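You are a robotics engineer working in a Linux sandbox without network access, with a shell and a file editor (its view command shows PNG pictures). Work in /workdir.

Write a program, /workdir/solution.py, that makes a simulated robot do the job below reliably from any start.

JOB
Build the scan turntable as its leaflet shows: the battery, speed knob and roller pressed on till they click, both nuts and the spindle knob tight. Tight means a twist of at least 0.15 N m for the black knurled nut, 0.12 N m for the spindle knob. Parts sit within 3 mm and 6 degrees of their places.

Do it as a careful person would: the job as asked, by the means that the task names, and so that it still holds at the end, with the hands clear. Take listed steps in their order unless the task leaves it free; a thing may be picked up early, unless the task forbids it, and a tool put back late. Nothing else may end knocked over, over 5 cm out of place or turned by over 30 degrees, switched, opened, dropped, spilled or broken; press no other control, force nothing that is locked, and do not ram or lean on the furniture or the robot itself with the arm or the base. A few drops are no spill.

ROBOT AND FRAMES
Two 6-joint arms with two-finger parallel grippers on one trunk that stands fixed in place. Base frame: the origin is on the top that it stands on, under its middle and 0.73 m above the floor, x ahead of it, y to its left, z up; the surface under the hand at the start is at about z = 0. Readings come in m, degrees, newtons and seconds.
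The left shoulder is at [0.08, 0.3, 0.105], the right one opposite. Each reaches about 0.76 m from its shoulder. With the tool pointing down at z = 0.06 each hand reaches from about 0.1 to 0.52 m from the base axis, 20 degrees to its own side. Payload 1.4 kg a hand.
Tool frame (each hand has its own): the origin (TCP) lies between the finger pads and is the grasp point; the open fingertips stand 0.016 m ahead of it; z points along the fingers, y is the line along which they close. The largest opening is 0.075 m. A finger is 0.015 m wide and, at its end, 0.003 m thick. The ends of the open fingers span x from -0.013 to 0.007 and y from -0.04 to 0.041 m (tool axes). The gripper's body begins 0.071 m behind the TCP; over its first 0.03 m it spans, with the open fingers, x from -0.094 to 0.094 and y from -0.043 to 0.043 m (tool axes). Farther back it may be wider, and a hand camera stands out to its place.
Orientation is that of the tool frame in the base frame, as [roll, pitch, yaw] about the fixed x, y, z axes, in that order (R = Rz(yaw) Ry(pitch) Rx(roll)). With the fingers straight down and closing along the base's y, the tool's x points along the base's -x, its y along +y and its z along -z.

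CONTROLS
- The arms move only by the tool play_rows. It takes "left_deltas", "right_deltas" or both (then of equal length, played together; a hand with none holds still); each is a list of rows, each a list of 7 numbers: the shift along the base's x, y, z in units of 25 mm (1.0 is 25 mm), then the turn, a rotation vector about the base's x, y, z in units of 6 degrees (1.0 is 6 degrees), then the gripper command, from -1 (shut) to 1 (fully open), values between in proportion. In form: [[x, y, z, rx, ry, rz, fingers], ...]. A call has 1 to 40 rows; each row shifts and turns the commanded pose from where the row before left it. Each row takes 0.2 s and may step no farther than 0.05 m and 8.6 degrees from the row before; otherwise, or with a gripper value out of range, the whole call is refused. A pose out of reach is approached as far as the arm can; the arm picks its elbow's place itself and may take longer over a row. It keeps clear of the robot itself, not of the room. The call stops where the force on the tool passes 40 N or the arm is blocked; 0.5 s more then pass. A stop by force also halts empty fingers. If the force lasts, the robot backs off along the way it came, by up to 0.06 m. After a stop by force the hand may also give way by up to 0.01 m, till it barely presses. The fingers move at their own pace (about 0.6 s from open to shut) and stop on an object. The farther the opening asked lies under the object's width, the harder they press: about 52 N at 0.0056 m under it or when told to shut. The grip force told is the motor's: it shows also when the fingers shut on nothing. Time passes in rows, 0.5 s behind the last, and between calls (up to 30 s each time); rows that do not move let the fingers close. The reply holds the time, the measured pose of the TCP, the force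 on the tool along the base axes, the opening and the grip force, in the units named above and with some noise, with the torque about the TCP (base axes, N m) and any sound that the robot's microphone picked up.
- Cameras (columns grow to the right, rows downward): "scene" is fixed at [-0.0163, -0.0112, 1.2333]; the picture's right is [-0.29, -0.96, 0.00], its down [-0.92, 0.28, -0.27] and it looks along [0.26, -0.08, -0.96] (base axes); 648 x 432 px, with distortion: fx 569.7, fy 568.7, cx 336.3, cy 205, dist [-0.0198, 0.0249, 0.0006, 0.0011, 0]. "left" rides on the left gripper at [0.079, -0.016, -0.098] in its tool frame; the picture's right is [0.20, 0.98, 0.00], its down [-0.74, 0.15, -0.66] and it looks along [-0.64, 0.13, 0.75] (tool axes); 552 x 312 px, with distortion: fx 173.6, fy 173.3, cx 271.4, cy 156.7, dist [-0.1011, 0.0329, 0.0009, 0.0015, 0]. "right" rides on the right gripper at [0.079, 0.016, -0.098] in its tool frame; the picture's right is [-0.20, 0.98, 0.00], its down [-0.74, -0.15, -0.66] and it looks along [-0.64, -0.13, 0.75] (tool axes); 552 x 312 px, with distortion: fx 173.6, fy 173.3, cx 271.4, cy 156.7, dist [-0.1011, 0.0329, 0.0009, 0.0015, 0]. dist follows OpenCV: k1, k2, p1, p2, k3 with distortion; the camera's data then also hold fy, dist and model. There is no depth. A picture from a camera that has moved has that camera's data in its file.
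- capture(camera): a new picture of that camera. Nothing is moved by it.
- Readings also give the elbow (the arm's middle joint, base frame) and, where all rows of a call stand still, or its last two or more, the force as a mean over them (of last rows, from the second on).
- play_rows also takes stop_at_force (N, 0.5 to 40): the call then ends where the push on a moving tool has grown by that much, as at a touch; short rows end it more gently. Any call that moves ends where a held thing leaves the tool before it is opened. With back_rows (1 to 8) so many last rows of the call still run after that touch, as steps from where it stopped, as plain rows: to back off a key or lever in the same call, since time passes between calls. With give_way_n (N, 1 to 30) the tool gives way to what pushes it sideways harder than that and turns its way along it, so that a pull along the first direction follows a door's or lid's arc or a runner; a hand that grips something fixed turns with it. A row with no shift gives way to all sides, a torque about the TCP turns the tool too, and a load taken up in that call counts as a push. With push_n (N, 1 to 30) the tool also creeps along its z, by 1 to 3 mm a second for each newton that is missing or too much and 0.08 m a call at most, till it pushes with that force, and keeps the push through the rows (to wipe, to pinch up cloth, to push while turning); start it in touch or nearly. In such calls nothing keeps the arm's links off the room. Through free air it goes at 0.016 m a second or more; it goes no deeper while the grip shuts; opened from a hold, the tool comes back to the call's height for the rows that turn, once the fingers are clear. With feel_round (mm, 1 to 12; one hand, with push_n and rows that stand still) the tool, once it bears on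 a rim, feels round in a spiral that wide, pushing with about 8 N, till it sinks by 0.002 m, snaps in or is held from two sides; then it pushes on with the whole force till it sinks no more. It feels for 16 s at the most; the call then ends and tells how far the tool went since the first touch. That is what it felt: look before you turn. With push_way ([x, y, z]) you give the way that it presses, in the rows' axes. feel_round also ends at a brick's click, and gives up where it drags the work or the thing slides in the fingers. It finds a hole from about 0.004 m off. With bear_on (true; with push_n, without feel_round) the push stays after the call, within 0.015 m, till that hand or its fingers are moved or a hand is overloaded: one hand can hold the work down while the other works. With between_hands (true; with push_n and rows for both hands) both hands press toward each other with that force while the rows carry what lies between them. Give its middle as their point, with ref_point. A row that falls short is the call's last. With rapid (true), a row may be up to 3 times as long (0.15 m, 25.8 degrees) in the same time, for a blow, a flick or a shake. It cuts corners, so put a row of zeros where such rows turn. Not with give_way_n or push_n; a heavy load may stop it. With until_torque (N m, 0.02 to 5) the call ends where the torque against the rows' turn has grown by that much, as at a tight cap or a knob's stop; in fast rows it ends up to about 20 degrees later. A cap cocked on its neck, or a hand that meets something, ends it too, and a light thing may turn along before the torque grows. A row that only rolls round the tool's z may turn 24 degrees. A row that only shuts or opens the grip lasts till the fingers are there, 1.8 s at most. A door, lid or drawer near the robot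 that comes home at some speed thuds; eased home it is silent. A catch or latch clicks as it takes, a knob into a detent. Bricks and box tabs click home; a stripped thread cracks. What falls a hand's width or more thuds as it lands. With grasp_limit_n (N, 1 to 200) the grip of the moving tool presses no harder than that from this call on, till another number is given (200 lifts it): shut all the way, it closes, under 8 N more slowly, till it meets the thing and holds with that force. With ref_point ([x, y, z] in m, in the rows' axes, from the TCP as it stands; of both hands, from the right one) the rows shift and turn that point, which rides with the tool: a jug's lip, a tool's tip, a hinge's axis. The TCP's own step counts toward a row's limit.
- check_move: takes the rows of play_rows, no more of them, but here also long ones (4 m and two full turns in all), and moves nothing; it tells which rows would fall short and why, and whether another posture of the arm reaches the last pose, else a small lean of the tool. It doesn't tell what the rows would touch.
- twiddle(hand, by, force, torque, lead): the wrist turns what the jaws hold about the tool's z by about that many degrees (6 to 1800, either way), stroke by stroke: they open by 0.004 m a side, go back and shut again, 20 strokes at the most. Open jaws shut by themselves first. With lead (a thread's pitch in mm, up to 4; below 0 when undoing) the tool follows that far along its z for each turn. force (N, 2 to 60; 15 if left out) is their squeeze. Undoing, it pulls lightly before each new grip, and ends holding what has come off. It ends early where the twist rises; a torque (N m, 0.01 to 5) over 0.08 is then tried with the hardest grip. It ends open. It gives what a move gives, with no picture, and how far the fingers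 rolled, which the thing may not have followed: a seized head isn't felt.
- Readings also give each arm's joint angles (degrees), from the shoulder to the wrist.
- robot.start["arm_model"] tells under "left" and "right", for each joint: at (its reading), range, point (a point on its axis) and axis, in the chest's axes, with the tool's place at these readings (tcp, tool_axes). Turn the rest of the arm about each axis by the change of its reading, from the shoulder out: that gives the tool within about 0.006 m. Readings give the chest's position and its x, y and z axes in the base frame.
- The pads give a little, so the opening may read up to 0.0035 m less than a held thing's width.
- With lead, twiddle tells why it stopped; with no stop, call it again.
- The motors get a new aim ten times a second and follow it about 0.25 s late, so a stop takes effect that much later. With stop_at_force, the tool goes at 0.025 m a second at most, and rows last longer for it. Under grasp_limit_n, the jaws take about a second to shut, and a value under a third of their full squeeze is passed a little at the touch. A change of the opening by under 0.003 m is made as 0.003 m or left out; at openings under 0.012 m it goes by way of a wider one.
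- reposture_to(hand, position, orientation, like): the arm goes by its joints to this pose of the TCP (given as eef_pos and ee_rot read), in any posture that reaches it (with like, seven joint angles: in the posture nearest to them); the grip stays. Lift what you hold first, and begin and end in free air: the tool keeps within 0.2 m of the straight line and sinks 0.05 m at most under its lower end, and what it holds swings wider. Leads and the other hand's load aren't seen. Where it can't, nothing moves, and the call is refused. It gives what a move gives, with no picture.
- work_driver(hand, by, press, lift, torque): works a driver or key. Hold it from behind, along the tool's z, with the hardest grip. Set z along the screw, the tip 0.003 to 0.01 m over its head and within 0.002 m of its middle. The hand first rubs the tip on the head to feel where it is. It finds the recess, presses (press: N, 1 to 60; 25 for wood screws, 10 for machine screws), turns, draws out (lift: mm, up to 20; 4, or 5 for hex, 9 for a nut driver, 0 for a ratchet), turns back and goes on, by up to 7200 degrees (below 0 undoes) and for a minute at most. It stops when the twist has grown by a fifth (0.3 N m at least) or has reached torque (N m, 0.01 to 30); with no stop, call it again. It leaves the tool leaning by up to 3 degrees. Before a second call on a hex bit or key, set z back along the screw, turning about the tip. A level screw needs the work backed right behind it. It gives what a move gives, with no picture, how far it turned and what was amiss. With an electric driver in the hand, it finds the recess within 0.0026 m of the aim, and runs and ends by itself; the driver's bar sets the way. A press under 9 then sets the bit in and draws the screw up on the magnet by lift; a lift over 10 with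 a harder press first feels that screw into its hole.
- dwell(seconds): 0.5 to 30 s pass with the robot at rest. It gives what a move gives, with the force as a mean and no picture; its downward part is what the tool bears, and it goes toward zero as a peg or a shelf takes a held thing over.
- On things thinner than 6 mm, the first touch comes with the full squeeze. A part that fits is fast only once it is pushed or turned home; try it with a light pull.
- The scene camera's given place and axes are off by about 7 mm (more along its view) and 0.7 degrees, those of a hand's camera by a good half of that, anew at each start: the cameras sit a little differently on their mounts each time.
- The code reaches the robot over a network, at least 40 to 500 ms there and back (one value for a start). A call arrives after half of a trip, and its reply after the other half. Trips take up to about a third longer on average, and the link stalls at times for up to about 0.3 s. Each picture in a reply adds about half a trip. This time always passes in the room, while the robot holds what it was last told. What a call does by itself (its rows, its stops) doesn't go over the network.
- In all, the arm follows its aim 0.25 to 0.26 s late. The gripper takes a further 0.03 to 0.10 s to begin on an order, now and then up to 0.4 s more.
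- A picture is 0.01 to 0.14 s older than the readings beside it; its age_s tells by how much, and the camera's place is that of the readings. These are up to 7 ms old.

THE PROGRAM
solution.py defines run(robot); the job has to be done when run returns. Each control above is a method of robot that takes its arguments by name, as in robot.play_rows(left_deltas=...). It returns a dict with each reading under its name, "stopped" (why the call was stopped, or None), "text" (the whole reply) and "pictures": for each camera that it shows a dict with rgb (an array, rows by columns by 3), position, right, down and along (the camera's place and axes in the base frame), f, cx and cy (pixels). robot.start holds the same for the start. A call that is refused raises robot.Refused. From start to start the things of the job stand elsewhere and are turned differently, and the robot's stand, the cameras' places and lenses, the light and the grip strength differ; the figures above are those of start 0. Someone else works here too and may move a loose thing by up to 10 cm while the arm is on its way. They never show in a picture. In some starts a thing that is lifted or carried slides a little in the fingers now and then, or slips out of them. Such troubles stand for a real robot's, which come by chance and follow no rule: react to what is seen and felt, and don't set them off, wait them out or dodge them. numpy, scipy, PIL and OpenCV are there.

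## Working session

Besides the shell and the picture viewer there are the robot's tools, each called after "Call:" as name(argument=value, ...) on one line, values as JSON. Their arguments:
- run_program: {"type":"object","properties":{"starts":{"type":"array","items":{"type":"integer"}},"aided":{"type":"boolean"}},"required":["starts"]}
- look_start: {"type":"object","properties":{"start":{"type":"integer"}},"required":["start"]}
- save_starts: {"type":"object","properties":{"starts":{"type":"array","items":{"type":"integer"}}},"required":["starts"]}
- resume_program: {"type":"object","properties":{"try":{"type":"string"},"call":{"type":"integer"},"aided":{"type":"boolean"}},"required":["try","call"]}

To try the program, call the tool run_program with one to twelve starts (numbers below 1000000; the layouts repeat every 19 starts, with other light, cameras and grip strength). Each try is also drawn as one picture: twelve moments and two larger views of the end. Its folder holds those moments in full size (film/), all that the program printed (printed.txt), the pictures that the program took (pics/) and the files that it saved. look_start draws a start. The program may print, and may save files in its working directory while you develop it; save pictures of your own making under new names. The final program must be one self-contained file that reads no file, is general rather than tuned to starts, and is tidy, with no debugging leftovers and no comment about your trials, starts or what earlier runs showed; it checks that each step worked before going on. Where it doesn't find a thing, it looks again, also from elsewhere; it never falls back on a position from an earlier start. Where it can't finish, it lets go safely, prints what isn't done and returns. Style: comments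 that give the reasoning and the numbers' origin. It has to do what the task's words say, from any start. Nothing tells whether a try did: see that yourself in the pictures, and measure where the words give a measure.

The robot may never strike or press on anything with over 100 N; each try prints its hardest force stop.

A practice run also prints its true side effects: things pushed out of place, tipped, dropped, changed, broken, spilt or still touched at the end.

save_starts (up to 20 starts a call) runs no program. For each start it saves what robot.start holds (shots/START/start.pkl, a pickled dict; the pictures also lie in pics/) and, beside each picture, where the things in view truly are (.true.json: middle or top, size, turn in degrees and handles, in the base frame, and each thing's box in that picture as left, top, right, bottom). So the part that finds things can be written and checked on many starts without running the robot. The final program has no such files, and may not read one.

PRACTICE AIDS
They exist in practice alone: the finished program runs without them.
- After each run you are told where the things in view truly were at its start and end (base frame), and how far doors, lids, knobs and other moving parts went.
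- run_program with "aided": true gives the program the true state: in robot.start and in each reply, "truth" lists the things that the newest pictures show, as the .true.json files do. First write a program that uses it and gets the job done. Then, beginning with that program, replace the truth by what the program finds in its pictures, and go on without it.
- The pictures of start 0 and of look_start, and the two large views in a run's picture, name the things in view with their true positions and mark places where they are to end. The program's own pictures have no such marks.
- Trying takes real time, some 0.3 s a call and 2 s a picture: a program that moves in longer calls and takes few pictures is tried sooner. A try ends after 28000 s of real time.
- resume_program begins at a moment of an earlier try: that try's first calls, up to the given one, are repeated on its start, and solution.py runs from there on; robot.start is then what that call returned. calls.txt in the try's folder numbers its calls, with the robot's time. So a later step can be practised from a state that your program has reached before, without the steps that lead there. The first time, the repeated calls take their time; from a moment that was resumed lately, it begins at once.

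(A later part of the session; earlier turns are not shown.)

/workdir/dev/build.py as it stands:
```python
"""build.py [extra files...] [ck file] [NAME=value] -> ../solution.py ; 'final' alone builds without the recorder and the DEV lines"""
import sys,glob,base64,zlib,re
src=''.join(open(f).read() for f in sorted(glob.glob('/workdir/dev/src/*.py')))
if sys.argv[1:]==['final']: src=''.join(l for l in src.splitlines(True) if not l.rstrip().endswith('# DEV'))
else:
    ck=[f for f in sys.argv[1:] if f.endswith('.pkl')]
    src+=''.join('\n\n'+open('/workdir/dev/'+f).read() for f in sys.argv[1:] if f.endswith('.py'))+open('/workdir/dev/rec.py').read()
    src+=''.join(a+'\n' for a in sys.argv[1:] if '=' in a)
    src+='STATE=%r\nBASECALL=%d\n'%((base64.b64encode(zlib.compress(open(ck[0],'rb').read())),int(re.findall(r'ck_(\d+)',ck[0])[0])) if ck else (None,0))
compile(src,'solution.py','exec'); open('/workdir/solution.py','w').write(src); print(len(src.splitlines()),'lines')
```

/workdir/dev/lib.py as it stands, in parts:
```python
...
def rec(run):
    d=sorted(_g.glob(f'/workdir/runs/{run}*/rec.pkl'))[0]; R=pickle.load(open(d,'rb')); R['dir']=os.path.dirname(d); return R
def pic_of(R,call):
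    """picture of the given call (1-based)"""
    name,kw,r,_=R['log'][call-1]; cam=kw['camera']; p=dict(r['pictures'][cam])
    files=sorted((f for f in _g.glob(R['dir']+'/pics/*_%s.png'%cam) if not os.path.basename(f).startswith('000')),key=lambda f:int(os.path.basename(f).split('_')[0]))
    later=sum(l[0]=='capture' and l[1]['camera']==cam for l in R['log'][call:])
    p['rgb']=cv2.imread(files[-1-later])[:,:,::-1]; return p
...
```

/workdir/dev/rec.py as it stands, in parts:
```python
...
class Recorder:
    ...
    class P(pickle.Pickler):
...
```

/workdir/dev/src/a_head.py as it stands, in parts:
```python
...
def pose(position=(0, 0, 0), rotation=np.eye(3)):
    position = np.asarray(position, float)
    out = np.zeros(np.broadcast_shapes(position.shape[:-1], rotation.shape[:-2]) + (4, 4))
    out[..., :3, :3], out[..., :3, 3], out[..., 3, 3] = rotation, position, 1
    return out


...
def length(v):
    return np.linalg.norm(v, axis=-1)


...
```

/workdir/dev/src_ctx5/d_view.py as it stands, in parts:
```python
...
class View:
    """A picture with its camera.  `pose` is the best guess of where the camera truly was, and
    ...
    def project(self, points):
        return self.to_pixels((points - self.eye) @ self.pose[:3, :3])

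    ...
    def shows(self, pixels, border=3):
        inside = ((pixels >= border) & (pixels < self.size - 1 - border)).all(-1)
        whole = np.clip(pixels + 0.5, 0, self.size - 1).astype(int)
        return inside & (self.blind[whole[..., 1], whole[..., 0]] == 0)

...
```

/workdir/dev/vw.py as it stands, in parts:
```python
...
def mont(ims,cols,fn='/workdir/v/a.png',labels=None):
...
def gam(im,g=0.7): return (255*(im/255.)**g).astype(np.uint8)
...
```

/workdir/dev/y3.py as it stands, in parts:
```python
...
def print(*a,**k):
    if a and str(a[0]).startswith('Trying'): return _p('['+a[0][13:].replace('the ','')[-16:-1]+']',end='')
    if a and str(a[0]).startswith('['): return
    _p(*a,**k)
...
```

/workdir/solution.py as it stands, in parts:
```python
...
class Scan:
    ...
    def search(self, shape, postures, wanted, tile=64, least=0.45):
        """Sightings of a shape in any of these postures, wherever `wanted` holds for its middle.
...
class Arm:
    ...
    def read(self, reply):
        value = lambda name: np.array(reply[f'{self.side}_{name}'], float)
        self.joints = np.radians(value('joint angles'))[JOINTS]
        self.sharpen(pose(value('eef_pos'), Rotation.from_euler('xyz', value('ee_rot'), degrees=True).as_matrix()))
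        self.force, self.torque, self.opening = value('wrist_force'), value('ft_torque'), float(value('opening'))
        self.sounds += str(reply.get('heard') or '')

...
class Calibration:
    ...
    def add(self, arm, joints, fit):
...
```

Call:
run_program(starts=[411,400,68,49,48,14,57,47,404,416], aided=true)

```text
start 411: the program ran to its end; ended at 555 s after 295 calls; force stops 0; side effects: none; picture: runs/050_start411/film.png
truly, at the start (base frame, m): turntable base middle [0.396, -0.008, 0.048], turned -88.0 degrees; speed controller middle [0.488, 0.322, 0.016], turned 72.0 degrees; can motor middle [0.274, -0.019, 0.02], turned 1.0 degrees; idler wheel middle [0.398, 0.408, 0.006], turned 79.0 degrees; drum wheel middle [0.17, 0.075, 0.011], turned -25.0 degrees; ball post middle [0.199, -0.256, 0.026], turned 163.0 degrees; ball post middle [0.22, -0.088, 0.026], turned -120.0 degrees; ball post middle [0.157, -0.205, 0.026], turned -11.0 degrees; motor bridge middle [0.271, 0.342, 0.005], turned 155.0 degrees; scan platter middle [0.467, -0.225, 0.011], turned -90.0 degrees; marker peg middle [0.18, -0.164, 0.022], turned 115.0 degrees; marker peg middle [0.226, -0.011, 0.022], turned -87.0 degrees; marker peg middle [0.331, -0.355, 0.022], turned 169.0 degrees; battery pack middle [0.409, 0.274, 0.01], turned 82.0 degrees; speed knob middle [0.26, 0.219, 0.008], turned -170.0 degrees; drive roller middle [0.295, -0.09, 0.007], turned 44.0 degrees
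truly, at the end (base frame, m): turntable base middle [0.396, -0.008, 0.048], turned -88.0 degrees; speed controller middle [0.488, 0.322, 0.016], turned 72.0 degrees; can motor middle [0.274, -0.019, 0.02], turned 1.0 degrees; idler wheel middle [0.398, 0.408, 0.006], turned 79.0 degrees; drum wheel middle [0.398, -0.06, 0.055], turned -20.0 degrees; ball post middle [0.356, -0.038, 0.04], turned -89.0 degrees; ball post middle [0.4, -0.107, 0.04], turned -148.0 degrees; ball post middle [0.439, -0.035, 0.04], turned -54.0 degrees; motor bridge middle [0.271, 0.342, 0.005], turned 155.0 degrees; scan platter middle [0.398, -0.059, 0.077], turned -88.0 degrees; marker peg middle [0.399, -0.107, 0.094], turned -19.0 degrees; marker peg middle [0.438, -0.034, 0.094], turned -100.0 degrees; marker peg middle [0.355, -0.037, 0.094], turned -102.0 degrees; battery pack middle [0.409, 0.274, 0.01], turned 82.0 degrees; speed knob middle [0.26, 0.219, 0.008], turned -170.0 degrees; drive roller middle [0.295, -0.09, 0.007], turned 44.0 degrees
55 drum r p1 m82; 81 post r p1 m78; [122 251] route lacks 5
105 post l p1 m86; 136 post r p5 m74; 165 tter r p1 m79; 189  peg r p3 q-0.5 m90 w0 w0; 220  peg r p1 q1.8,1.7,1.3 m81; 250  peg r p6 q0.4 m84 w-2 w-2 w0 w0 w0; wall 460 calls 295 sim 554

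start 400: the program ran to its end; ended at 491 s after 276 calls; force stops 0; side effects: none; picture: runs/050_start400/film.png
truly, at the start (base frame, m): turntable base middle [0.4, -0.063, 0.048], turned -93.0 degrees; speed controller middle [0.37, 0.174, 0.016], turned -123.0 degrees; can motor middle [0.271, 0.282, 0.02], turned -177.0 degrees; idler wheel middle [0.495, 0.321, 0.006], turned -9.0 degrees; drum wheel middle [0.152, -0.034, 0.011], turned 179.0 degrees; ball post middle [0.262, -0.161, 0.026], turned 161.0 degrees; ball post middle [0.17, -0.173, 0.026], turned 39.0 degrees; ball post middle [0.259, -0.406, 0.026], turned -108.0 degrees; motor bridge middle [0.25, 0.059, 0.005], turned -99.0 degrees; scan platter middle [0.447, -0.305, 0.011], turned -89.0 degrees; marker peg middle [0.19, -0.113, 0.022], turned -154.0 degrees; marker peg middle [0.521, -0.105, 0.022], turned -133.0 degrees; marker peg middle [0.207, -0.217, 0.022], turned -118.0 degrees; battery pack middle [0.488, 0.148, 0.01], turned -135.0 degrees; speed knob middle [0.266, 0.172, 0.008], turned -125.0 degrees; drive roller middle [0.284, 0.123, 0.007], turned -73.0 degrees
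truly, at the end (base frame, m): turntable base middle [0.4, -0.063, 0.048], turned -93.0 degrees; speed controller middle [0.37, 0.174, 0.016], turned -123.0 degrees; can motor middle [0.271, 0.282, 0.02], turned -177.0 degrees; idler wheel middle [0.495, 0.321, 0.006], turned -9.0 degrees; motor bridge middle [0.25, 0.059, 0.005], turned -99.0 degrees; scan platter middle [0.399, -0.115, 0.077], turned -90.0 degrees; marker peg middle [0.357, -0.091, 0.094], turned 113.0 degrees; marker peg middle [0.44, -0.091, 0.094], turned -149.0 degrees; marker peg middle [0.398, -0.163, 0.094], turned 105.0 degrees; battery pack middle [0.488, 0.148, 0.01], turned -135.0 degrees; speed knob middle [0.266, 0.172, 0.008], turned -125.0 degrees; drive roller middle [0.284, 0.123, 0.007], turned -73.0 degrees; black knurled nut middle [0.099, 0.175, 0.008], turned 135.0 degrees; black knurled nut middle [0.515, 0.053, 0.008], turned 164.0 degrees; spindle knob middle [0.236, -0.066, 0.008], turned -179.0 degrees; depth camera plug middle [-0.136, -0.679, 0.063], turned -174.0 degrees
57 drum r p1 m85; 81 post r p1 m83; 104 post r p1 m82; 127 post r p1 m75; Trying anew: the platter is not where it was seen.
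150 tter rr p1 m83; 185  peg r p2 q-2.9,-2.9,-1.3 m95 w0; 220  peg r p2 q1.0 m95 w0; 248  peg r p1 q1.4 m87; wall 417 calls 276 sim 491

start 68: the program ran to its end; ended at 517 s after 291 calls; force stops 0; side effects: none; picture: runs/050_start68/film.png
truly, at the start (base frame, m): turntable base middle [0.407, -0.045, 0.048], turned -90.0 degrees; speed controller middle [0.426, 0.158, 0.016], turned -93.0 degrees; can motor middle [0.358, 0.196, 0.02], turned 146.0 degrees; idler wheel middle [0.522, 0.318, 0.006], turned 29.0 degrees; drum wheel middle [0.391, 0.326, 0.011], turned -58.0 degrees; ball post middle [0.314, -0.409, 0.026], turned 8.0 degrees; ball post middle [0.211, -0.34, 0.026], turned 118.0 degrees; ball post middle [0.193, -0.289, 0.026], turned 11.0 degrees; motor bridge middle [0.103, 0.084, 0.005], turned 176.0 degrees; scan platter middle [0.478, -0.349, 0.011], turned -69.0 degrees; marker peg middle [0.502, -0.15, 0.022], turned -179.0 degrees; marker peg middle [0.137, -0.219, 0.022], turned 45.0 degrees; marker peg middle [0.51, -0.202, 0.022], turned -42.0 degrees; battery pack middle [0.269, 0.283, 0.01], turned -86.0 degrees; speed knob middle [0.117, -0.042, 0.008], turned -55.0 degrees; drive roller middle [0.225, 0.05, 0.007], turned -14.0 degrees
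truly, at the end (base frame, m): turntable base middle [0.407, -0.045, 0.048], turned -90.0 degrees; speed controller middle [0.426, 0.158, 0.016], turned -93.0 degrees; can motor middle [0.358, 0.196, 0.02], turned 146.0 degrees; idler wheel middle [0.522, 0.318, 0.006], turned 29.0 degrees; drum wheel middle [0.407, -0.097, 0.055], turned -178.0 degrees; ball post middle [0.407, -0.145, 0.04], turned 55.0 degrees; ball post middle [0.449, -0.073, 0.04], turned -152.0 degrees; ball post middle [0.366, -0.073, 0.04], turned 101.0 degrees; motor bridge middle [0.103, 0.084, 0.005], turned 176.0 degrees; scan platter middle [0.407, -0.097, 0.077], turned -92.0 degrees; marker peg middle [0.367, -0.072, 0.094], turned 179.0 degrees; marker peg middle [0.406, -0.145, 0.094], turned -60.0 degrees; marker peg middle [0.449, -0.074, 0.094], turned -58.0 degrees; battery pack middle [0.269, 0.283, 0.01], turned -86.0 degrees; speed knob middle [0.117, -0.042, 0.008], turned -55.0 degrees; drive roller middle [0.225, 0.05, 0.007], turned -14.0 degrees
Trying anew: the drum is not where it was seen.
57 drum ll p1 m84; 90 post r p2 m81; 116 post r p2 m88; 141 post r p1 m73; 167 tter r p1 m86; 191  peg r p2 q-0.2 m91 w0; 222  peg r p4 q-0.1 m95 w0 w0 w0; 257  peg r p3 q-1.0 m91 w-1 w-3; wall 438 calls 291 sim 517

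start 49: the program ran to its end; ended at 572 s after 293 calls; force stops 0; side effects: none; picture: runs/050_start49/film.png
truly, at the start (base frame, m): turntable base middle [0.407, -0.045, 0.048], turned -90.0 degrees; speed controller middle [0.426, 0.158, 0.016], turned -93.0 degrees; can motor middle [0.358, 0.196, 0.02], turned 146.0 degrees; idler wheel middle [0.522, 0.318, 0.006], turned 29.0 degrees; drum wheel middle [0.391, 0.326, 0.011], turned -58.0 degrees; ball post middle [0.314, -0.409, 0.026], turned 8.0 degrees; ball post middle [0.211, -0.34, 0.026], turned 118.0 degrees; ball post middle [0.193, -0.289, 0.026], turned 11.0 degrees; motor bridge middle [0.103, 0.084, 0.005], turned 176.0 degrees; scan platter middle [0.478, -0.349, 0.011], turned -69.0 degrees; marker peg middle [0.502, -0.15, 0.022], turned -179.0 degrees; marker peg middle [0.137, -0.219, 0.022], turned 45.0 degrees; marker peg middle [0.51, -0.202, 0.022], turned -42.0 degrees; battery pack middle [0.269, 0.283, 0.01], turned -86.0 degrees; speed knob middle [0.117, -0.042, 0.008], turned -55.0 degrees; drive roller middle [0.225, 0.05, 0.007], turned -14.0 degrees
truly, at the end (base frame, m): turntable base middle [0.407, -0.045, 0.048], turned -90.0 degrees; speed controller middle [0.426, 0.158, 0.016], turned -93.0 degrees; can motor middle [0.358, 0.196, 0.02], turned 146.0 degrees; idler wheel middle [0.522, 0.318, 0.006], turned 29.0 degrees; drum wheel middle [0.407, -0.097, 0.055], turned -161.0 degrees; ball post middle [0.407, -0.145, 0.04], turned -126.0 degrees; motor bridge middle [0.103, 0.084, 0.005], turned 176.0 degrees; scan platter middle [0.407, -0.097, 0.077], turned -90.0 degrees; marker peg middle [0.448, -0.073, 0.094], turned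 150.0 degrees; marker peg middle [0.407, -0.144, 0.094], turned -75.0 degrees; marker peg middle [0.366, -0.073, 0.094], turned -39.0 degrees; battery pack middle [0.269, 0.283, 0.01], turned -86.0 degrees; speed knob middle [0.117, -0.042, 0.008], turned -55.0 degrees; drive roller middle [0.225, 0.05, 0.007], turned -14.0 degrees; black knurled nut middle [0.195, -0.195, 0.008], turned -139.0 degrees; black knurled nut middle [0.277, -0.025, 0.008], turned 5.0 degrees
54 drum l p1 m87; Trying anew: the ball post is not where it was seen.
77 post rr p1 m63; Trying anew: the ball post is not where it was seen.
109 post rr p1 m81; 141 post r p1 m77; 164 tter r p1 m77; 190  peg r p1 q1.3 m87; 219  peg r p3 q2.6,1.6,-0.7 m91 w-1 w0; 262  peg r p2 q-0.2 m85 w1; wall 443 calls 293 sim 571

start 48: the program ran to its end; ended at 894 s after 466 calls; force stops 0; side effects: none; picture: runs/050_start48/film.png
truly, at the start (base frame, m): turntable base middle [0.407, -0.095, 0.048], turned -90.0 degrees; speed controller middle [0.613, 0.206, 0.016], turned 68.0 degrees; can motor middle [0.45, 0.082, 0.02], turned 118.0 degrees; idler wheel middle [0.382, 0.165, 0.006], turned 105.0 degrees; drum wheel middle [0.09, 0.109, 0.011], turned -166.0 degrees; ball post middle [0.285, -0.124, 0.026], turned -21.0 degrees; ball post middle [0.144, -0.293, 0.026], turned -128.0 degrees; ball post middle [0.449, -0.255, 0.026], turned 160.0 degrees; motor bridge middle [0.507, 0.303, 0.005], turned 99.0 degrees; scan platter middle [0.521, -0.399, 0.011], turned 11.0 degrees; marker peg middle [0.276, -0.165, 0.022], turned -60.0 degrees; marker peg middle [0.248, -0.037, 0.022], turned -36.0 degrees; battery pack middle [0.322, 0.081, 0.01], turned 55.0 degrees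; speed knob middle [0.142, -0.196, 0.008], turned 11.0 degrees; drive roller middle [0.258, -0.211, 0.007], turned 113.0 degrees; black knurled nut middle [0.263, 0.216, 0.008], turned -78.0 degrees
truly, at the end (base frame, m): turntable base middle [0.407, -0.095, 0.048], turned -90.0 degrees; speed controller middle [0.613, 0.206, 0.016], turned 68.0 degrees; can motor middle [0.45, 0.082, 0.02], turned 118.0 degrees; idler wheel middle [0.382, 0.165, 0.006], turned 105.0 degrees; ball post middle [0.365, -0.122, 0.04], turned 70.0 degrees; motor bridge middle [0.507, 0.303, 0.005], turned 99.0 degrees; scan platter middle [0.407, -0.147, 0.077], turned 32.0 degrees; marker peg middle [0.448, -0.122, 0.094], turned 16.0 degrees; marker peg middle [0.409, -0.195, 0.094], turned -65.0 degrees; marker peg middle [0.366, -0.124, 0.094], turned -9.0 degrees; battery pack middle [0.322, 0.081, 0.01], turned 55.0 degrees; speed knob middle [0.142, -0.196, 0.008], turned 11.0 degrees; drive roller middle [0.258, -0.211, 0.007], turned 113.0 degrees; black knurled nut middle [0.263, 0.216, 0.008], turned -78.0 degrees; black knurled nut middle [0.099, -0.015, 0.008], turned 94.0 degrees; spindle knob middle [0.159, -0.081, 0.008], turned 152.0 degrees
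Trying anew: stopped in row 8 (right hand): the held thing left the tool; the commanded pose is now the measured one.
56 drum rr p1 m78; 110 post r p1 m66,61; 136 post r p2 m64; [238 464] route lacks 5
Trying anew: the ball post does not sit in its place.
176 post rrr p7 m73,59,65,64; Trying anew: stopped in row 4 (right hand): the held thing left the tool; the commanded pose is now the measured one.
319 tter rr p1 m72; 373  peg r p2 q-0.9 m86 w0; 401  peg r p3 q1.0 m86 w-3 w3; 433  peg r p2 q0.9 m83 w0; wall 632 calls 466 sim 894

start 14: the program ran to its end; ended at 1010 s after 455 calls; force stops 0; side effects: none; picture: runs/050_start14/film.png
truly, at the start (base frame, m): turntable base middle [0.407, -0.045, 0.048], turned -90.0 degrees; speed controller middle [0.521, 0.278, 0.016], turned 5.0 degrees; can motor middle [0.255, 0.064, 0.02], turned 53.0 degrees; idler wheel middle [0.601, 0.217, 0.006], turned 152.0 degrees; drum wheel middle [0.189, -0.024, 0.011], turned -154.0 degrees; ball post middle [0.287, -0.048, 0.026], turned -135.0 degrees; ball post middle [0.516, -0.013, 0.026], turned 77.0 degrees; ball post middle [0.332, -0.407, 0.026], turned 117.0 degrees; motor bridge middle [0.385, 0.242, 0.005], turned 72.0 degrees; scan platter middle [0.549, -0.367, 0.011], turned 28.0 degrees; marker peg middle [0.137, -0.171, 0.022], turned -117.0 degrees; marker peg middle [0.336, -0.273, 0.022], turned 27.0 degrees; marker peg middle [0.514, -0.113, 0.022], turned -106.0 degrees; battery pack middle [0.352, 0.133, 0.01], turned 174.0 degrees; speed knob middle [0.415, 0.15, 0.008], turned -130.0 degrees; drive roller middle [0.273, 0.161, 0.007], turned 107.0 degrees
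truly, at the end (base frame, m): turntable base middle [0.407, -0.045, 0.048], turned -90.0 degrees; speed controller middle [0.576, 0.294, 0.016], turned 2.0 degrees; can motor middle [0.255, 0.064, 0.02], turned 53.0 degrees; idler wheel middle [0.601, 0.217, 0.006], turned 152.0 degrees; motor bridge middle [0.385, 0.242, 0.005], turned 72.0 degrees; scan platter middle [0.407, -0.097, 0.077], turned 150.0 degrees; marker peg middle [0.365, -0.073, 0.094], turned 123.0 degrees; marker peg middle [0.336, -0.273, 0.022], turned 27.0 degrees; marker peg middle [0.407, -0.145, 0.094], turned -123.0 degrees; battery pack middle [0.352, 0.133, 0.01], turned 174.0 degrees; speed knob middle [0.415, 0.15, 0.008], turned -130.0 degrees; drive roller middle [0.273, 0.161, 0.007], turned 107.0 degrees; black knurled nut middle [0.427, -0.205, 0.008], turned 89.0 degrees; black knurled nut middle [0.511, 0.085, 0.008], turned 167.0 degrees; spindle knob middle [0.204, -0.203, 0.008], turned 98.0 degrees; depth camera plug middle [-0.136, -0.679, 0.063], turned -174.0 degrees
56 drum r p1 m79; 83 post r p2 m79; Trying anew: the ball post is not where it was seen.
110 post rr p1 m81; 144 post r p6 m78; 177 tter r p1 m82; 204  peg r p2 q-3.1,-2.9,-0.4 m85 w0; 239  peg r p2 q-0.6 m97 w2; Trying anew: the marker peg is not where it was seen.
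Trying anew: the marker peg is not between the fingers.
Trying anew: no grip takes the marker peg to its place.
Trying anew: no grip takes the marker peg to its place.
Trying anew: no grip takes the marker peg to its place.
Trying anew: no grip takes the marker peg to its place.
268  peg ll p0; GAVE UP
wall 630 calls 455 sim 1009

start 57: the program ran to its end; ended at 553 s after 289 calls; force stops 0; side effects: none; picture: runs/050_start57/film.png
truly, at the start (base frame, m): turntable base middle [0.411, -0.223, 0.048], turned -89.0 degrees; speed controller middle [0.357, 0.08, 0.016], turned 65.0 degrees; can motor middle [0.303, -0.127, 0.02], turned 64.0 degrees; idler wheel middle [0.458, -0.037, 0.006], turned 33.0 degrees; drum wheel middle [0.156, -0.215, 0.011], turned -170.0 degrees; ball post middle [0.256, -0.313, 0.026], turned -135.0 degrees; ball post middle [0.371, -0.6, 0.026], turned -52.0 degrees; ball post middle [0.095, -0.484, 0.026], turned -30.0 degrees; motor bridge middle [0.099, -0.07, 0.005], turned 170.0 degrees; scan platter middle [0.51, -0.577, 0.011], turned 52.0 degrees; marker peg middle [0.174, -0.319, 0.022], turned -54.0 degrees; marker peg middle [0.411, -0.417, 0.022], turned 166.0 degrees; marker peg middle [0.295, -0.345, 0.022], turned -113.0 degrees; battery pack middle [0.482, 0.1, 0.01], turned 107.0 degrees; speed knob middle [0.286, -0.05, 0.008], turned 57.0 degrees; drive roller middle [0.326, -0.021, 0.007], turned -130.0 degrees
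truly, at the end (base frame, m): turntable base middle [0.411, -0.223, 0.048], turned -89.0 degrees; speed controller middle [0.357, 0.08, 0.016], turned 65.0 degrees; can motor middle [0.303, -0.127, 0.02], turned 64.0 degrees; idler wheel middle [0.458, -0.037, 0.006], turned 33.0 degrees; drum wheel middle [0.412, -0.275, 0.055], turned -94.0 degrees; ball post middle [0.453, -0.251, 0.04], turned -45.0 degrees; ball post middle [0.37, -0.251, 0.04], turned -164.0 degrees; motor bridge middle [0.099, -0.07, 0.005], turned 170.0 degrees; scan platter middle [0.411, -0.275, 0.077], turned 150.0 degrees; marker peg middle [0.453, -0.251, 0.094], turned 110.0 degrees; marker peg middle [0.37, -0.251, 0.094], turned 135.0 degrees; marker peg middle [0.411, -0.323, 0.094], turned -67.0 degrees; battery pack middle [0.482, 0.1, 0.01], turned 107.0 degrees; speed knob middle [0.286, -0.05, 0.008], turned 57.0 degrees; drive roller middle [0.326, -0.021, 0.007], turned -130.0 degrees; black knurled nut middle [0.516, -0.135, 0.008], turned 154.0 degrees
[64 132] route lacks 3
54 drum r p1 m85; Trying anew: the ball post is not where it was seen.
79 post rr p1 m88; 113 post r p1 m83; 137 post r p2 m88; 165 tter r p1 m82; 191  peg r p2 q-1.8,-2.3,-1.9,0.2 m97 w0; 226  peg r p3 q0.1 m96 w0 w0; 257  peg r p1 q-0.5 m71,85; wall 433 calls 289 sim 553

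start 47: the program ran to its end; ended at 514 s after 275 calls; force stops 0; side effects: none; picture: runs/050_start47/film.png
truly, at the start (base frame, m): turntable base middle [0.403, 0.002, 0.048], turned -85.0 degrees; speed controller middle [0.208, -0.048, 0.016], turned 179.0 degrees; can motor middle [0.499, -0.216, 0.02], turned 121.0 degrees; idler wheel middle [0.554, 0.24, 0.006], turned -143.0 degrees; drum wheel middle [0.386, 0.26, 0.011], turned -90.0 degrees; ball post middle [0.407, -0.392, 0.026], turned 79.0 degrees; ball post middle [0.434, -0.263, 0.026], turned 2.0 degrees; ball post middle [0.211, -0.304, 0.026], turned 22.0 degrees; motor bridge middle [0.243, 0.261, 0.005], turned 72.0 degrees; scan platter middle [0.548, -0.351, 0.011], turned 158.0 degrees; marker peg middle [0.389, -0.174, 0.022], turned 114.0 degrees; marker peg middle [0.219, -0.233, 0.022], turned 169.0 degrees; marker peg middle [0.262, -0.374, 0.022], turned -64.0 degrees; battery pack middle [0.178, 0.045, 0.01], turned 94.0 degrees; speed knob middle [0.488, 0.252, 0.008], turned 72.0 degrees; drive roller middle [0.139, 0.124, 0.007], turned 48.0 degrees
truly, at the end (base frame, m): turntable base middle [0.403, 0.002, 0.048], turned -85.0 degrees; speed controller middle [0.208, -0.048, 0.016], turned 179.0 degrees; can motor middle [0.499, -0.216, 0.02], turned 121.0 degrees; idler wheel middle [0.554, 0.24, 0.006], turned -143.0 degrees; drum wheel middle [0.407, -0.05, 0.055], turned -70.0 degrees; ball post middle [0.412, -0.098, 0.04], turned 129.0 degrees; ball post middle [0.448, -0.023, 0.04], turned -8.0 degrees; motor bridge middle [0.243, 0.261, 0.005], turned 72.0 degrees; scan platter middle [0.408, -0.05, 0.077], turned 155.0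 degrees; marker peg middle [0.447, -0.023, 0.094], turned -166.0 degrees; marker peg middle [0.412, -0.098, 0.094], turned -96.0 degrees; marker peg middle [0.364, -0.03, 0.094], turned 136.0 degrees; battery pack middle [0.178, 0.045, 0.01], turned 94.0 degrees; speed knob middle [0.488, 0.252, 0.008], turned 72.0 degrees; drive roller middle [0.139, 0.124, 0.007], turned 48.0 degrees; black knurled nut middle [0.262, 0.099, 0.008], turned 86.0 degrees
59 drum l p1 m79; 82 post r p1 m67; 105 post r p1 m87; 132 post r p1 m76; 157 tter r p1 m83; 184  peg r p1 q-0.5 m87; 213  peg r p1 q-1.2 m78; 242  peg r p2 q0.3 m66 w0; wall 395 calls 275 sim 513

start 404: the program ran to its end; ended at 595 s after 294 calls; force stops 0; side effects: none; picture: runs/050_start404/film.png
truly, at the start (base frame, m): turntable base middle [0.407, -0.045, 0.048], turned -90.0 degrees; speed controller middle [0.135, 0.088, 0.016], turned -122.0 degrees; can motor middle [0.562, 0.263, 0.02], turned 62.0 degrees; idler wheel middle [0.111, 0.176, 0.006], turned 120.0 degrees; drum wheel middle [0.47, 0.299, 0.011], turned 84.0 degrees; ball post middle [0.503, -0.354, 0.026], turned 107.0 degrees; ball post middle [0.131, -0.163, 0.026], turned 23.0 degrees; ball post middle [0.287, -0.409, 0.026], turned -159.0 degrees; motor bridge middle [0.426, 0.144, 0.005], turned 104.0 degrees; scan platter middle [0.453, -0.258, 0.011], turned 0.0 degrees; marker peg middle [0.192, -0.109, 0.022], turned 37.0 degrees; marker peg middle [0.381, -0.414, 0.022], turned -42.0 degrees; battery pack middle [0.324, 0.326, 0.01], turned 18.0 degrees; speed knob middle [0.134, -0.014, 0.008], turned 86.0 degrees; drive roller middle [0.24, -0.113, 0.007], turned 139.0 degrees; black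 knurled nut middle [0.289, -0.117, 0.008], turned -160.0 degrees
truly, at the end (base frame, m): turntable base middle [0.407, -0.045, 0.048], turned -90.0 degrees; speed controller middle [0.135, 0.088, 0.016], turned -122.0 degrees; can motor middle [0.562, 0.263, 0.02], turned 62.0 degrees; idler wheel middle [0.111, 0.176, 0.006], turned 120.0 degrees; drum wheel middle [0.407, -0.097, 0.055], turned 10.0 degrees; ball post middle [0.449, -0.073, 0.04], turned -179.0 degrees; ball post middle [0.407, -0.145, 0.04], turned -113.0 degrees; motor bridge middle [0.426, 0.144, 0.005], turned 104.0 degrees; scan platter middle [0.407, -0.097, 0.077], turned 31.0 degrees; marker peg middle [0.366, -0.074, 0.094], turned -66.0 degrees; marker peg middle [0.408, -0.145, 0.094], turned -152.0 degrees; marker peg middle [0.449, -0.072, 0.094], turned 32.0 degrees; battery pack middle [0.324, 0.326, 0.01], turned 18.0 degrees; speed knob middle [0.134, -0.014, 0.008], turned 86.0 degrees; drive roller middle [0.24, -0.113, 0.007], turned 139.0 degrees; black knurled nut middle [0.289, -0.117, 0.008], turned -160.0 degrees
54 drum l p1 m75; Trying anew: the ball post is not where it was seen.
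79 post rr p2 m75; 113 post r p1 m77; [154 333] route lacks 4
139 post r p7 m80; 172 tter r p1 m82; 200  peg r p2 q-3.2,-3.1,0.0 m87 w0; 232  peg r p2 q-0.3 m96 w0; 262  peg r p2 q0.8 m78 w-2; wall 473 calls 294 sim 594

start 416: the program ran to its end; ended at 492 s after 278 calls; force stops 0; side effects: none; picture: runs/050_start416/film.png
truly, at the start (base frame, m): turntable base middle [0.411, -0.149, 0.048], turned -90.0 degrees; speed controller middle [0.308, 0.113, 0.016], turned 73.0 degrees; can motor middle [0.489, 0.072, 0.02], turned 13.0 degrees; idler wheel middle [0.239, 0.048, 0.006], turned 179.0 degrees; drum wheel middle [0.284, -0.14, 0.011], turned -24.0 degrees; ball post middle [0.514, -0.06, 0.026], turned 32.0 degrees; ball post middle [0.228, -0.448, 0.026], turned -156.0 degrees; ball post middle [0.254, -0.265, 0.026], turned -17.0 degrees; motor bridge middle [0.404, 0.17, 0.005], turned -50.0 degrees; scan platter middle [0.445, -0.401, 0.011], turned -93.0 degrees; marker peg middle [0.256, -0.21, 0.022], turned 82.0 degrees; marker peg middle [0.182, -0.355, 0.022], turned 99.0 degrees; marker peg middle [0.178, -0.167, 0.022], turned -138.0 degrees; battery pack middle [0.537, 0.204, 0.01], turned -38.0 degrees; speed knob middle [0.139, -0.24, 0.008], turned -20.0 degrees; drive roller middle [0.196, -0.265, 0.007], turned -54.0 degrees
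truly, at the end (base frame, m): turntable base middle [0.411, -0.149, 0.048], turned -90.0 degrees; speed controller middle [0.308, 0.113, 0.016], turned 73.0 degrees; can motor middle [0.489, 0.072, 0.02], turned 13.0 degrees; idler wheel middle [0.239, 0.048, 0.006], turned 179.0 degrees; drum wheel middle [0.411, -0.201, 0.055], turned 68.0 degrees; ball post middle [0.37, -0.177, 0.04], turned -43.0 degrees; motor bridge middle [0.404, 0.17, 0.005], turned -50.0 degrees; scan platter middle [0.411, -0.201, 0.077], turned -91.0 degrees; marker peg middle [0.37, -0.176, 0.094], turned 37.0 degrees; marker peg middle [0.41, -0.248, 0.094], turned 39.0 degrees; marker peg middle [0.453, -0.178, 0.094], turned 64.0 degrees; battery pack middle [0.537, 0.204, 0.01], turned -38.0 degrees; speed knob middle [0.139, -0.24, 0.008], turned -20.0 degrees; drive roller middle [0.196, -0.265, 0.007], turned -54.0 degrees; black knurled nut middle [0.368, 0.015, 0.008], turned -48.0 degrees; black knurled nut middle [0.266, -0.491, 0.008], turned -135.0 degrees
54 drum r p1 m87; 79 post r p1 m78; 103 post r p1 m85; 127 post r p1 m72; Trying anew: the platter is not where it was seen.
153 tter rr p1 m65; 187  peg r p2 q-4.4,-3.5,2.0,2.1,2.1,0.7 m92 w0; 225  peg r p1 q-1.2 m80; 250  peg r p1 q-0.5 m97; wall 436 calls 278 sim 492
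```

```bash
cd /workdir/dev; python t100.py 050_start14 268 455 land base low held peer | cut -c1-160 | head -70; echo; python t100.py 050_start48 176 319 land base low held peer | cut -c1-140 | head -50
```

```text
268 inspect 0.97 0.97 89 [0.9, -0.4, 0.8, -9.8, -3.2, 1.9]
279 ident marker peg -> marker peg 1.21 0.46 [495.4, 265.9, -0.1]
282 ident nut -> nut 1.98 0.96 [512.3, 84.0, -0.1]
282 ident marker peg -> marker peg 2.01 1.00 [416.0, 150.2, 0.4]
284 MOVE marker peg left 3.03 [416.0, 150.2, 0.4] lean 0 toolz [ 0.35 -0.35 -0.87] None
286 ident nut -> nut 1.95 0.93 [511.6, 82.8, -0.2]
286 ident marker peg -> speed knob 1.91 0.96 [415.7, 148.7, -0.9]
286 SETBACK the marker peg is not where it was seen
294 ident marker peg -> marker peg 0.59 0.32 [504.5, 267.3, -0.0]
297 ident marker peg -> marker peg 0.66 0.48 [498.7, 266.2, 0.0]
300 ident marker peg -> marker peg 0.62 0.38 [500.8, 266.5, -0.1]
300 ident speed knob -> speed knob 1.92 0.94 [415.6, 150.7, -0.2]
303 ident speed knob -> speed knob 2.02 0.95 [413.0, 150.2, -0.5]
332 ident ball post -> ball post 1.36 0.68 [329.8, 486.9, 0.1]
332 ident ball post -> ball post 1.30 0.66 [299.6, 413.6, 0.4]
338 ident ball post -> ball post 1.26 0.73 [335.0, 507.8, -0.2]
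338 ident ball post -> nut 1.04 0.51 [290.1, 422.9, 0.1]
357 ident spindle knob -> spindle knob 1.60 1.00 [203.7, -204.0, -0.4]
371 ident nut -> nut 1.86 0.84 [428.2, -205.4, -0.5]
385 ident nut -> nut 1.99 0.98 [511.3, 84.4, -0.4]
388 ident marker peg -> marker peg 0.91 0.34 [468.9, 406.0, 0.0]
397 found marker peg 0.62 0.41 [498.8, 290.7, 18.5] 90
400 MOVE marker peg left 12.71 [498.8, 290.7, 18.5] lean 90 toolz [-0.99  0.    0.1 ] [199.6, -19.6, 7.5]
402 ident marker peg -> marker peg 0.55 0.39 [498.4, 266.4, -0.0]
402 ident marker peg -> spindle knob 0.85 0.41 [477.6, 411.7, 1.4]
402 ident2 marker peg 0.43 [497.7, 290.8, 17.8] [498.8, 290.7, 18.5] 89
407 SETBACK the marker peg is not between the fingers
421 found marker peg 0.61 0.46 [553.7, 281.2, 17.8] 88
422 SETBACK no grip takes the marker peg to its place
432 found marker peg 0.57 0.41 [553.5, 306.9, 14.8] 87
433 SETBACK no grip takes the marker peg to its place
443 found marker peg 0.53 0.43 [554.6, 310.9, 12.3] 88
444 SETBACK no grip takes the marker peg to its place
454 found marker peg 0.58 0.42 [553.6, 305.8, 17.3] 87
455 SETBACK no grip takes the marker peg to its place

176 inspect 0.64 0.68 91 [0.9, -1.0, -3.6, -35.1, 28.4, -0.9]
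198 ident marker peg -> marker peg 1.45 0.90 [275.0, -162.8, -0.3]
204 ident marker peg -> marker peg 1.87 0.88 [190.5, -352.0, 0.5]
204 ident marker peg -> speed knob 1.62 0.81 [137.4, -197.5, 0.3]
204 ident ball post -> ball post 1.98 1.00 [138.2, -298.7, -0.2]
229 MOVE ball post right 5.66 [138.2, -298.7, -0.2] lean 0 toolz [-0.48  0.13 -0.87] None
231 ident speed knob -> speed knob 1.82 0.81 [138.7, -196.9, -0.3]
231 ident ball post -> ball post 1.58 0.90 [142.5, -297.0, 0.3]
244 peck [0.0, 0.0] [0.5, 0.5, 31.8] h 31.8 up 0.3 F [-1.   0.4  0.4]
245 peck [-0.1, -0.1] [0.3, 0.8, 22.5] h 22.5 up 6.5 F [-3.7  0.5  5.2]
246 rock [0.8, 0.8, 22.0] h 22.0 up 8.7 F [-5.2 -1.7  4.8] 
247 peck [-0.0, -0.4] [0.2, 0.7, 22.7] h 24.0 up 6.7 F [-4.   1.4  6.9]
248 peck [-0.3, -0.8] [-4.2, -2.1, 23.9] h 25.9 up 7.8 F [-0.9  0.5  3.9]
249 peck [-0.0, -0.6] [0.3, 0.8, 23.0] h 24.7 up 7.0 F [-3.3  0.7  6.5]
250 peck [-0.1, -1.0] [-2.4, -1.7, 23.9] h 25.8 up 7.8 F [-1.2  0.1  4.9]
251 peck [0.5, -0.8] [1.5, 0.6, 15.2] h 16.9 up -0.8 F [0.  0.  1.3]
252 sink [1.5, 0.4, 12.0] h 13.6 up 7.8 F [-3.7  1.   6.8] 
256 inspect 0.73 0.95 104 [-0.6, -5.0, 6.3, -92.2, 21.3, 0.3]
259 inspect 0.59 0.65 104 [4.0, 6.2, -13.1, -82.1, -28.6, 1.3]
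262 inspect 0.65 0.79 104 [-3.4, -5.0, 16.1, 239.0, -200.9, -2.4]
262 SETBACK the ball post does not sit in its place
269 MOVE ball post right 1.9 [361.0, -128.7, 30.1] lean 18 toolz [-0.14  0.   -0.99] [180.0, -0.0, -0.3]
271 ident marker peg -> marker peg 1.52 0.88 [274.9, -164.8, 0.1]
271 ident2 ball post 0.80 [361.6, -123.4, 22.3] [361.0, -128.7, 30.1] 6
297 found ball post 0.27 0.89 [179.5, 2.6, 1.3] 0
299 MOVE ball post right 1.7 [179.5, 2.6, 1.3] lean 0 toolz [-0.22  0.22 -0.95] None
301 ident marker peg -> marker peg 1.85 0.87 [247.4, -38.0, 0.2]
301 ident spindle knob -> spindle knob 1.94 1.00 [156.0, -82.1, 1.3]
301 ident nut -> nut 1.63 0.81 [96.5, -16.1, 0.6]
301 ident ball post -> ball post 1.87 0.91 [179.7, 4.1, -0.6]
313 peck [0.0, 0.0] [0.8, 1.0, 31.1] h 31.1 up -0.4 F [-0.2 -0.4 -0.2]
314 peck [-0.0, 0.0] [-1.2, 1.6, 16.9] h 16.9 up 0.6 F [0.  0.1 0.3]
315 sink [-1.6, 2.3, 11.9] h 11.9 up 5.2 F [0.1 1.1 6.9] 
319 inspect 0.64 0.68 93 [-5.8, 5.5, 4.0, 40.0, 41.0, 0.3]
```

```bash
cd /workdir/dev; python t100.py 048_start413 836 1005 land base low held peer peck| cut -c1-160 | head -30; cat > t126.py <<'EOF'
from lib import *
R=rec('050_start14'); P=np.array([[0.336,-0.273,0.022]]); ims=[];labs=[]
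for c,(name,kw,reply,t) in enumerate(R['log'],1):
    if c<268 or name!='capture': continue
    v=View(pic_of(R,c)); u=v.project(P)[0]
    if not v.shows(u[None])[0] or (P[0]-v.eye)@v.pose[:3,2]<0.05: continue
    d=length(P[0]-v.eye)
    if kw['camera']!='scene' and d>0.33 or kw['camera']=='scene' and labs: continue
    im=cv2.copyMakeBorder(gam(v.rgb.astype(np.uint8)),60,60,60,60,0); x,y=u.astype(int)
    im=cv2.resize(im[y:y+120,x:x+120],None,fx=2.5,fy=2.5,interpolation=cv2.INTER_CUBIC)
    ims.append(im if kw['camera']=='scene' else im[::-1,::-1].copy()); labs.append('%d d%.2f'%(c,d))
print(labs); mont(ims[:12],4,labels=labs[:12])
EOF
python t126.py; sed -n 60,136p src/h_table.py
```

```text
836 inspect 0.81 0.82 78 [3.6, -3.9, -15.4, 15.2, 11.2, -0.0]
841 ident nut -> nut 0.68 0.28 [248.0, -456.8, -0.0]
847 ident nut -> nut 0.57 0.28 [223.7, -458.4, 0.4]
865 ident ball post -> nut 1.21 0.61 [323.6, 495.5, -0.0]
865 ident speed knob -> ball post 0.84 0.66 [392.6, 440.3, 0.0]
865 ident motor -> roller 1.43 0.80 [233.5, 449.1, 0.2]
865 ident motor -> roller 1.23 0.61 [231.9, 512.5, 0.5]
865 ident nut -> nut 0.84 0.40 [309.3, 428.0, -0.1]
865 ident nut -> nut 1.34 0.60 [310.7, 419.9, -0.5]
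868 ident nut -> nut 1.31 0.64 [311.0, 498.9, -0.0]
868 ident roller -> roller 1.22 0.68 [240.0, 462.5, 0.5]
868 ident nut -> nut 1.15 0.51 [292.2, 422.0, -0.1]
871 ident ball post -> ball post 0.88 0.80 [390.6, 422.2, -0.0]
871 ident spindle knob -> marker peg 0.93 0.47 [469.0, 406.0, 0.0]
871 ident marker peg -> marker peg 1.03 0.47 [468.9, 405.9, 0.0]
938 found marker peg -0.26 0.54 [439.8, -51.0, 104.7] 91
947 found marker peg 0.55 0.92 [349.7, -289.3, 11.9] 61
950 MOVE marker peg right 3.56 [349.7, -289.3, 11.9] lean 61 toolz [-0.59  0.   -0.81] [250.0, -0.0, -0.2]
952 ident2 marker peg 0.95 [350.3, -288.9, 12.6] [349.7, -289.3, 11.9] 62
977 found marker peg 0.30 0.93 [252.9, -1.8, 1.1] 1
979 MOVE marker peg right 0.97 [252.9, -1.8, 1.1] lean 1 toolz [ 0.05 -0.2  -0.98] None
981 ident marker peg -> marker peg 1.87 0.85 [253.5, -0.7, 0.1]
995 sink [0.4, -1.9, 71.2] h 71.2 up 9.3 F [1.8 0.5 9.1] 
997 square 1.5
999 square 1.4
1003 inspect 0.96 0.97 90 [0.0, -0.3, 1.2, -10.8, 14.8, -0.0]
['270 d1.18', '327 d0.23', '328 d0.23', '368 d0.20', '371 d0.21', '375 d0.32', '378 d0.26']
    def __init__(self, arms):
        self.arms, self.base = arms, None
        self.fitted, self.loose = [Thing(BASE, np.eye(4))], []
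        self.fixtures, self.rack, self.clutter = MAST.pieces, [], []
        self.overview = None  # The scan of the scene camera's last picture.
        self.mistakes = []    # Sightings that a closer look did not bear out.

    @property
    def build(self):
        return Thing(Assembly(self.fitted), self.base)

    def chart(self, view):
        """Finds the fixtures in a picture of the scene camera.  The wall is where the mat ends."""
        self.fixtures = MAST.pieces + find_leaflets(view, self.base)
        scan = self.scan(view)
        wall = view.on_plane(np.argwhere(ndimage.binary_opening(scan.mat, iterations=4))[::20, ::-1])[:, 0].max()
        self.fixtures.append(block((max(wall, self.base[0, 3] + 0.25) / MM, 900), (-900, 900), (0, 600)))
        self.rack = find_rack(scan, self.base)

    def scan(self, view, with_build=False):
        """A scan in which the robot and the fixtures are left out, and mostly the build and the rack too."""
        robot = [piece for arm in self.arms for piece in arm.pieces(arm is not view.arm)]
        return Scan(view, self.fixtures + robot + ([] if with_build else self.build.pieces + self.rack))

    def terrain(self, arm, extra=(), without=None):
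        """All that is in this arm's way, with the other arm as a column where it is parked, and the room into
        which the mast leans back.  Beyond our share of the table the neighbour's things are not told apart."""
        y = 300 if arm.side == 'right' else -300
        others = [block((10, 110), (y - 50, y + 50), (0, 450)), block((-200, 10), (-35, 35), (0, 600)),
                  block((150, 700), (self.base[1, 3] / MM + 560, 900), (0, 90))]
        things = [piece for thing in [self.build] + self.loose if thing is not without for piece in thing.pieces]
        return Terrain(self.fixtures + self.rack + self.clutter + things + others + list(extra))

    def is_ours(self, points):
        return (points[..., 0] > 0.02) & (points[..., 0] < 0.72) & (np.abs(points[..., 1] - self.base[1, 3]) < 0.56)

    def needed(self, kind):
        return sum(step.kind is kind for step in STEPS) - sum(thing.shape is kind for thing in self.fitted)

    def foreign(self, place):
        """A malus for what lies well beyond the yellow line, 0.35 m left of the base, where the neighbour's things are."""
        return 4 * np.clip(place[1, 3] - self.base[1, 3] - 0.38, 0, 0.1)

    def trusts(self, thing):
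        """Some of the neighbour's small things pass for ours even from close by, with a worth of up to 1.46."""
        return thing.worth > (1.55 if thing.shape in SMALL_PARTS and self.foreign(thing.pose) else 0.6)

    def parts(self, kind):
        """The loose things that are taken for the parts of this kind, the likeliest first."""
        alike = [thing for thing in self.loose if thing.shape is kind and thing.worth > 0.2]
        return sorted(alike, key=lambda thing: (not self.trusts(thing), -thing.worth))[:self.needed(kind)]

    def take_in(self, scan, wanted):
        """Where `wanted` holds, forgets the things that are gone and searches by colour for the kinds
        that are not yet accounted for.  Gives the new sightings."""
        self.loose = [thing for thing in self.loose if not (wanted(thing.pose[:3, 3]) and scan.lacks(thing))]
        kinds = [kind for kind in KINDS if self.needed(kind)
                 > sum(part.worth > SURE and self.trusts(part) for part in self.parts(kind))]
        new = []
        for seen in likeliest([seen for kind in kinds for seen in scan.search(kind, kind.upright, wanted)]):
            mistaken = sum(old.shape is seen.shape and overlap(old, seen) for old in self.mistakes)
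            seen.worth = max(0.01, seen.quality - 0.3 * mistaken - self.foreign(seen.pose))
            rivals = [thing for thing in self.loose if overlap(thing, seen)]
            # Edges alone may deceive: the idler's hub has those of the spindle knob.
            beats = all(min(thing.worth, thing.quality + 0.5) < seen.worth for thing in rivals)
            if beats and not overlap(seen, Thing(BASE, self.base)):
                self.loose = [thing for thing in self.loose if thing not in rivals] + [seen]
                new.append(seen)
        return new

    def take_stock(self, view):
        """Brings all that is loose up to date from a picture of the scene camera."""
        self.overview = self.scan(view)
        self.take_in(self.overview, self.is_ours)
        self.clutter = [piece for piece in self.overview.strangers(self.loose) if self.is_ours(piece.mean(0))]
        note('stock', cam=view.pose, loose=[(t.shape, t.pose, t.worth) for t in self.loose], clutter=[c.mean(0) for c in self.clutter])  # DEV
```

View /workdir/v/a.png

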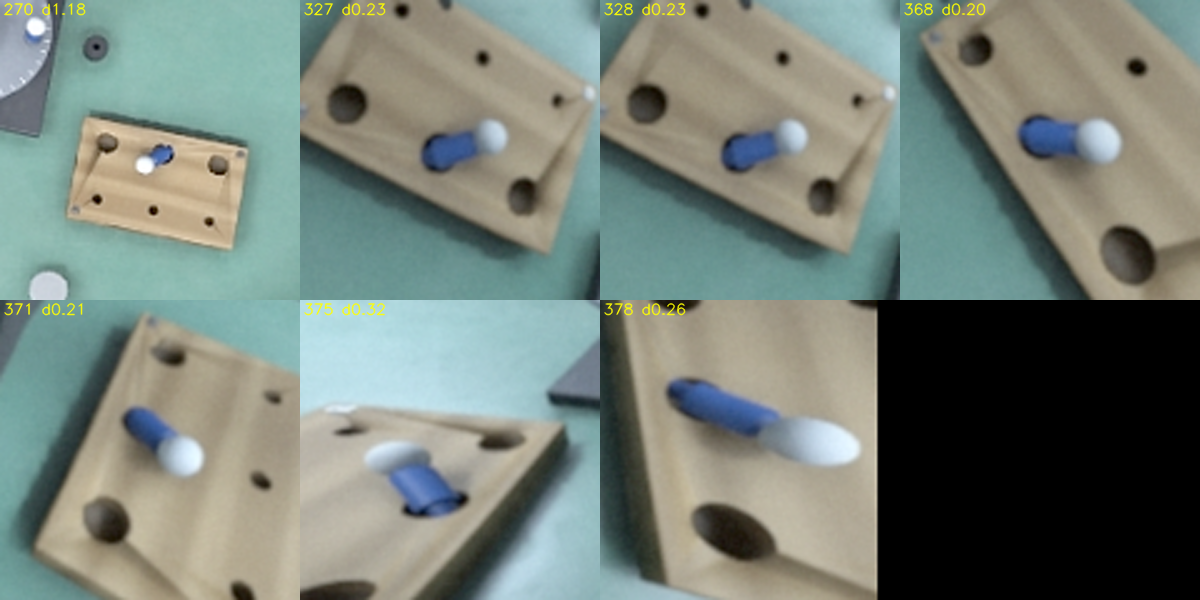

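```bash
cd /workdir/dev; python build.py final; cat > lint.py <<'EOF'
import ast,re,collections
src=open('/workdir/solution.py').read(); T=ast.parse(src)
words=collections.Counter(re.findall(r'[A-Za-z_]\w*',re.sub(r'#.*','',src)))
defs=set()
for n in ast.walk(T):
    if isinstance(n,(ast.FunctionDef,ast.ClassDef)): defs.add(n.name)
    if isinstance(n,ast.Name) and isinstance(n.ctx,ast.Store): defs.add(n.id)
    if isinstance(n,ast.Attribute) and isinstance(n.ctx,ast.Store): defs.add(n.attr)
    if isinstance(n,ast.alias): defs.add(n.asname or n.name)
print('once:',sorted(d for d in defs if words[d]<2 and not d.startswith('__')))
loads={n.attr for n in ast.walk(T) if isinstance(n,ast.Attribute) and isinstance(n.ctx,ast.Load)}
print('attrs never read:',sorted({n.attr for n in ast.walk(T) if isinstance(n,ast.Attribute) and isinstance(n.ctx,ast.Store)}-loads))
import builtins
for f in ast.walk(T):
    if isinstance(f,ast.FunctionDef):
        st={n.id for n in ast.walk(f) if isinstance(n,ast.Name) and isinstance(n.ctx,ast.Store)}|{a.arg for a in f.args.args}
        ld={n.id for n in ast.walk(f) if isinstance(n,ast.Name) and isinstance(n.ctx,ast.Load)}
        u=st-ld-{'_','self'}
        if u: print('unused in',f.name,u)
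alln=defs|{a.arg for n in ast.walk(T) if isinstance(n,ast.arguments) for a in n.args+n.kwonlyargs+[x for x in (n.vararg,n.kwarg) if x]}|set(dir(builtins))|{n.name for n in ast.walk(T) if isinstance(n,ast.ExceptHandler)}
print('undefined:',{n.id for n in ast.walk(T) if isinstance(n,ast.Name)}-alln)
L=[len(l) for l in src.splitlines()]; print('lines',len(L),'>120:',sum(l>120 for l in L),'>130:',sum(l>130 for l in L),'max',max(L))
for i,l in enumerate(src.splitlines(),1):
    if re.search(r'\b(note|say|DEV|debug|trial|truth|pickle|open\(|start \d|layout|earlier run|TODO)\b',l): print(i,l.strip()[:150])
EOF
python lint.py; grep -n "print(" /workdir/solution.py
```

```text
2601 lines
once: ['least_squares']
attrs never read: ['force']
unused in edges {'eye'}
undefined: set()
lines 2601 >120: 61 >130: 5 max 141
2553:                print(f'Trying anew: {setback}.')
2596:            print(f'Giving up: {setback}.  Not fitted:', ', '.join(step.kind.name for step in STEPS[self.done:]) + '.')
```

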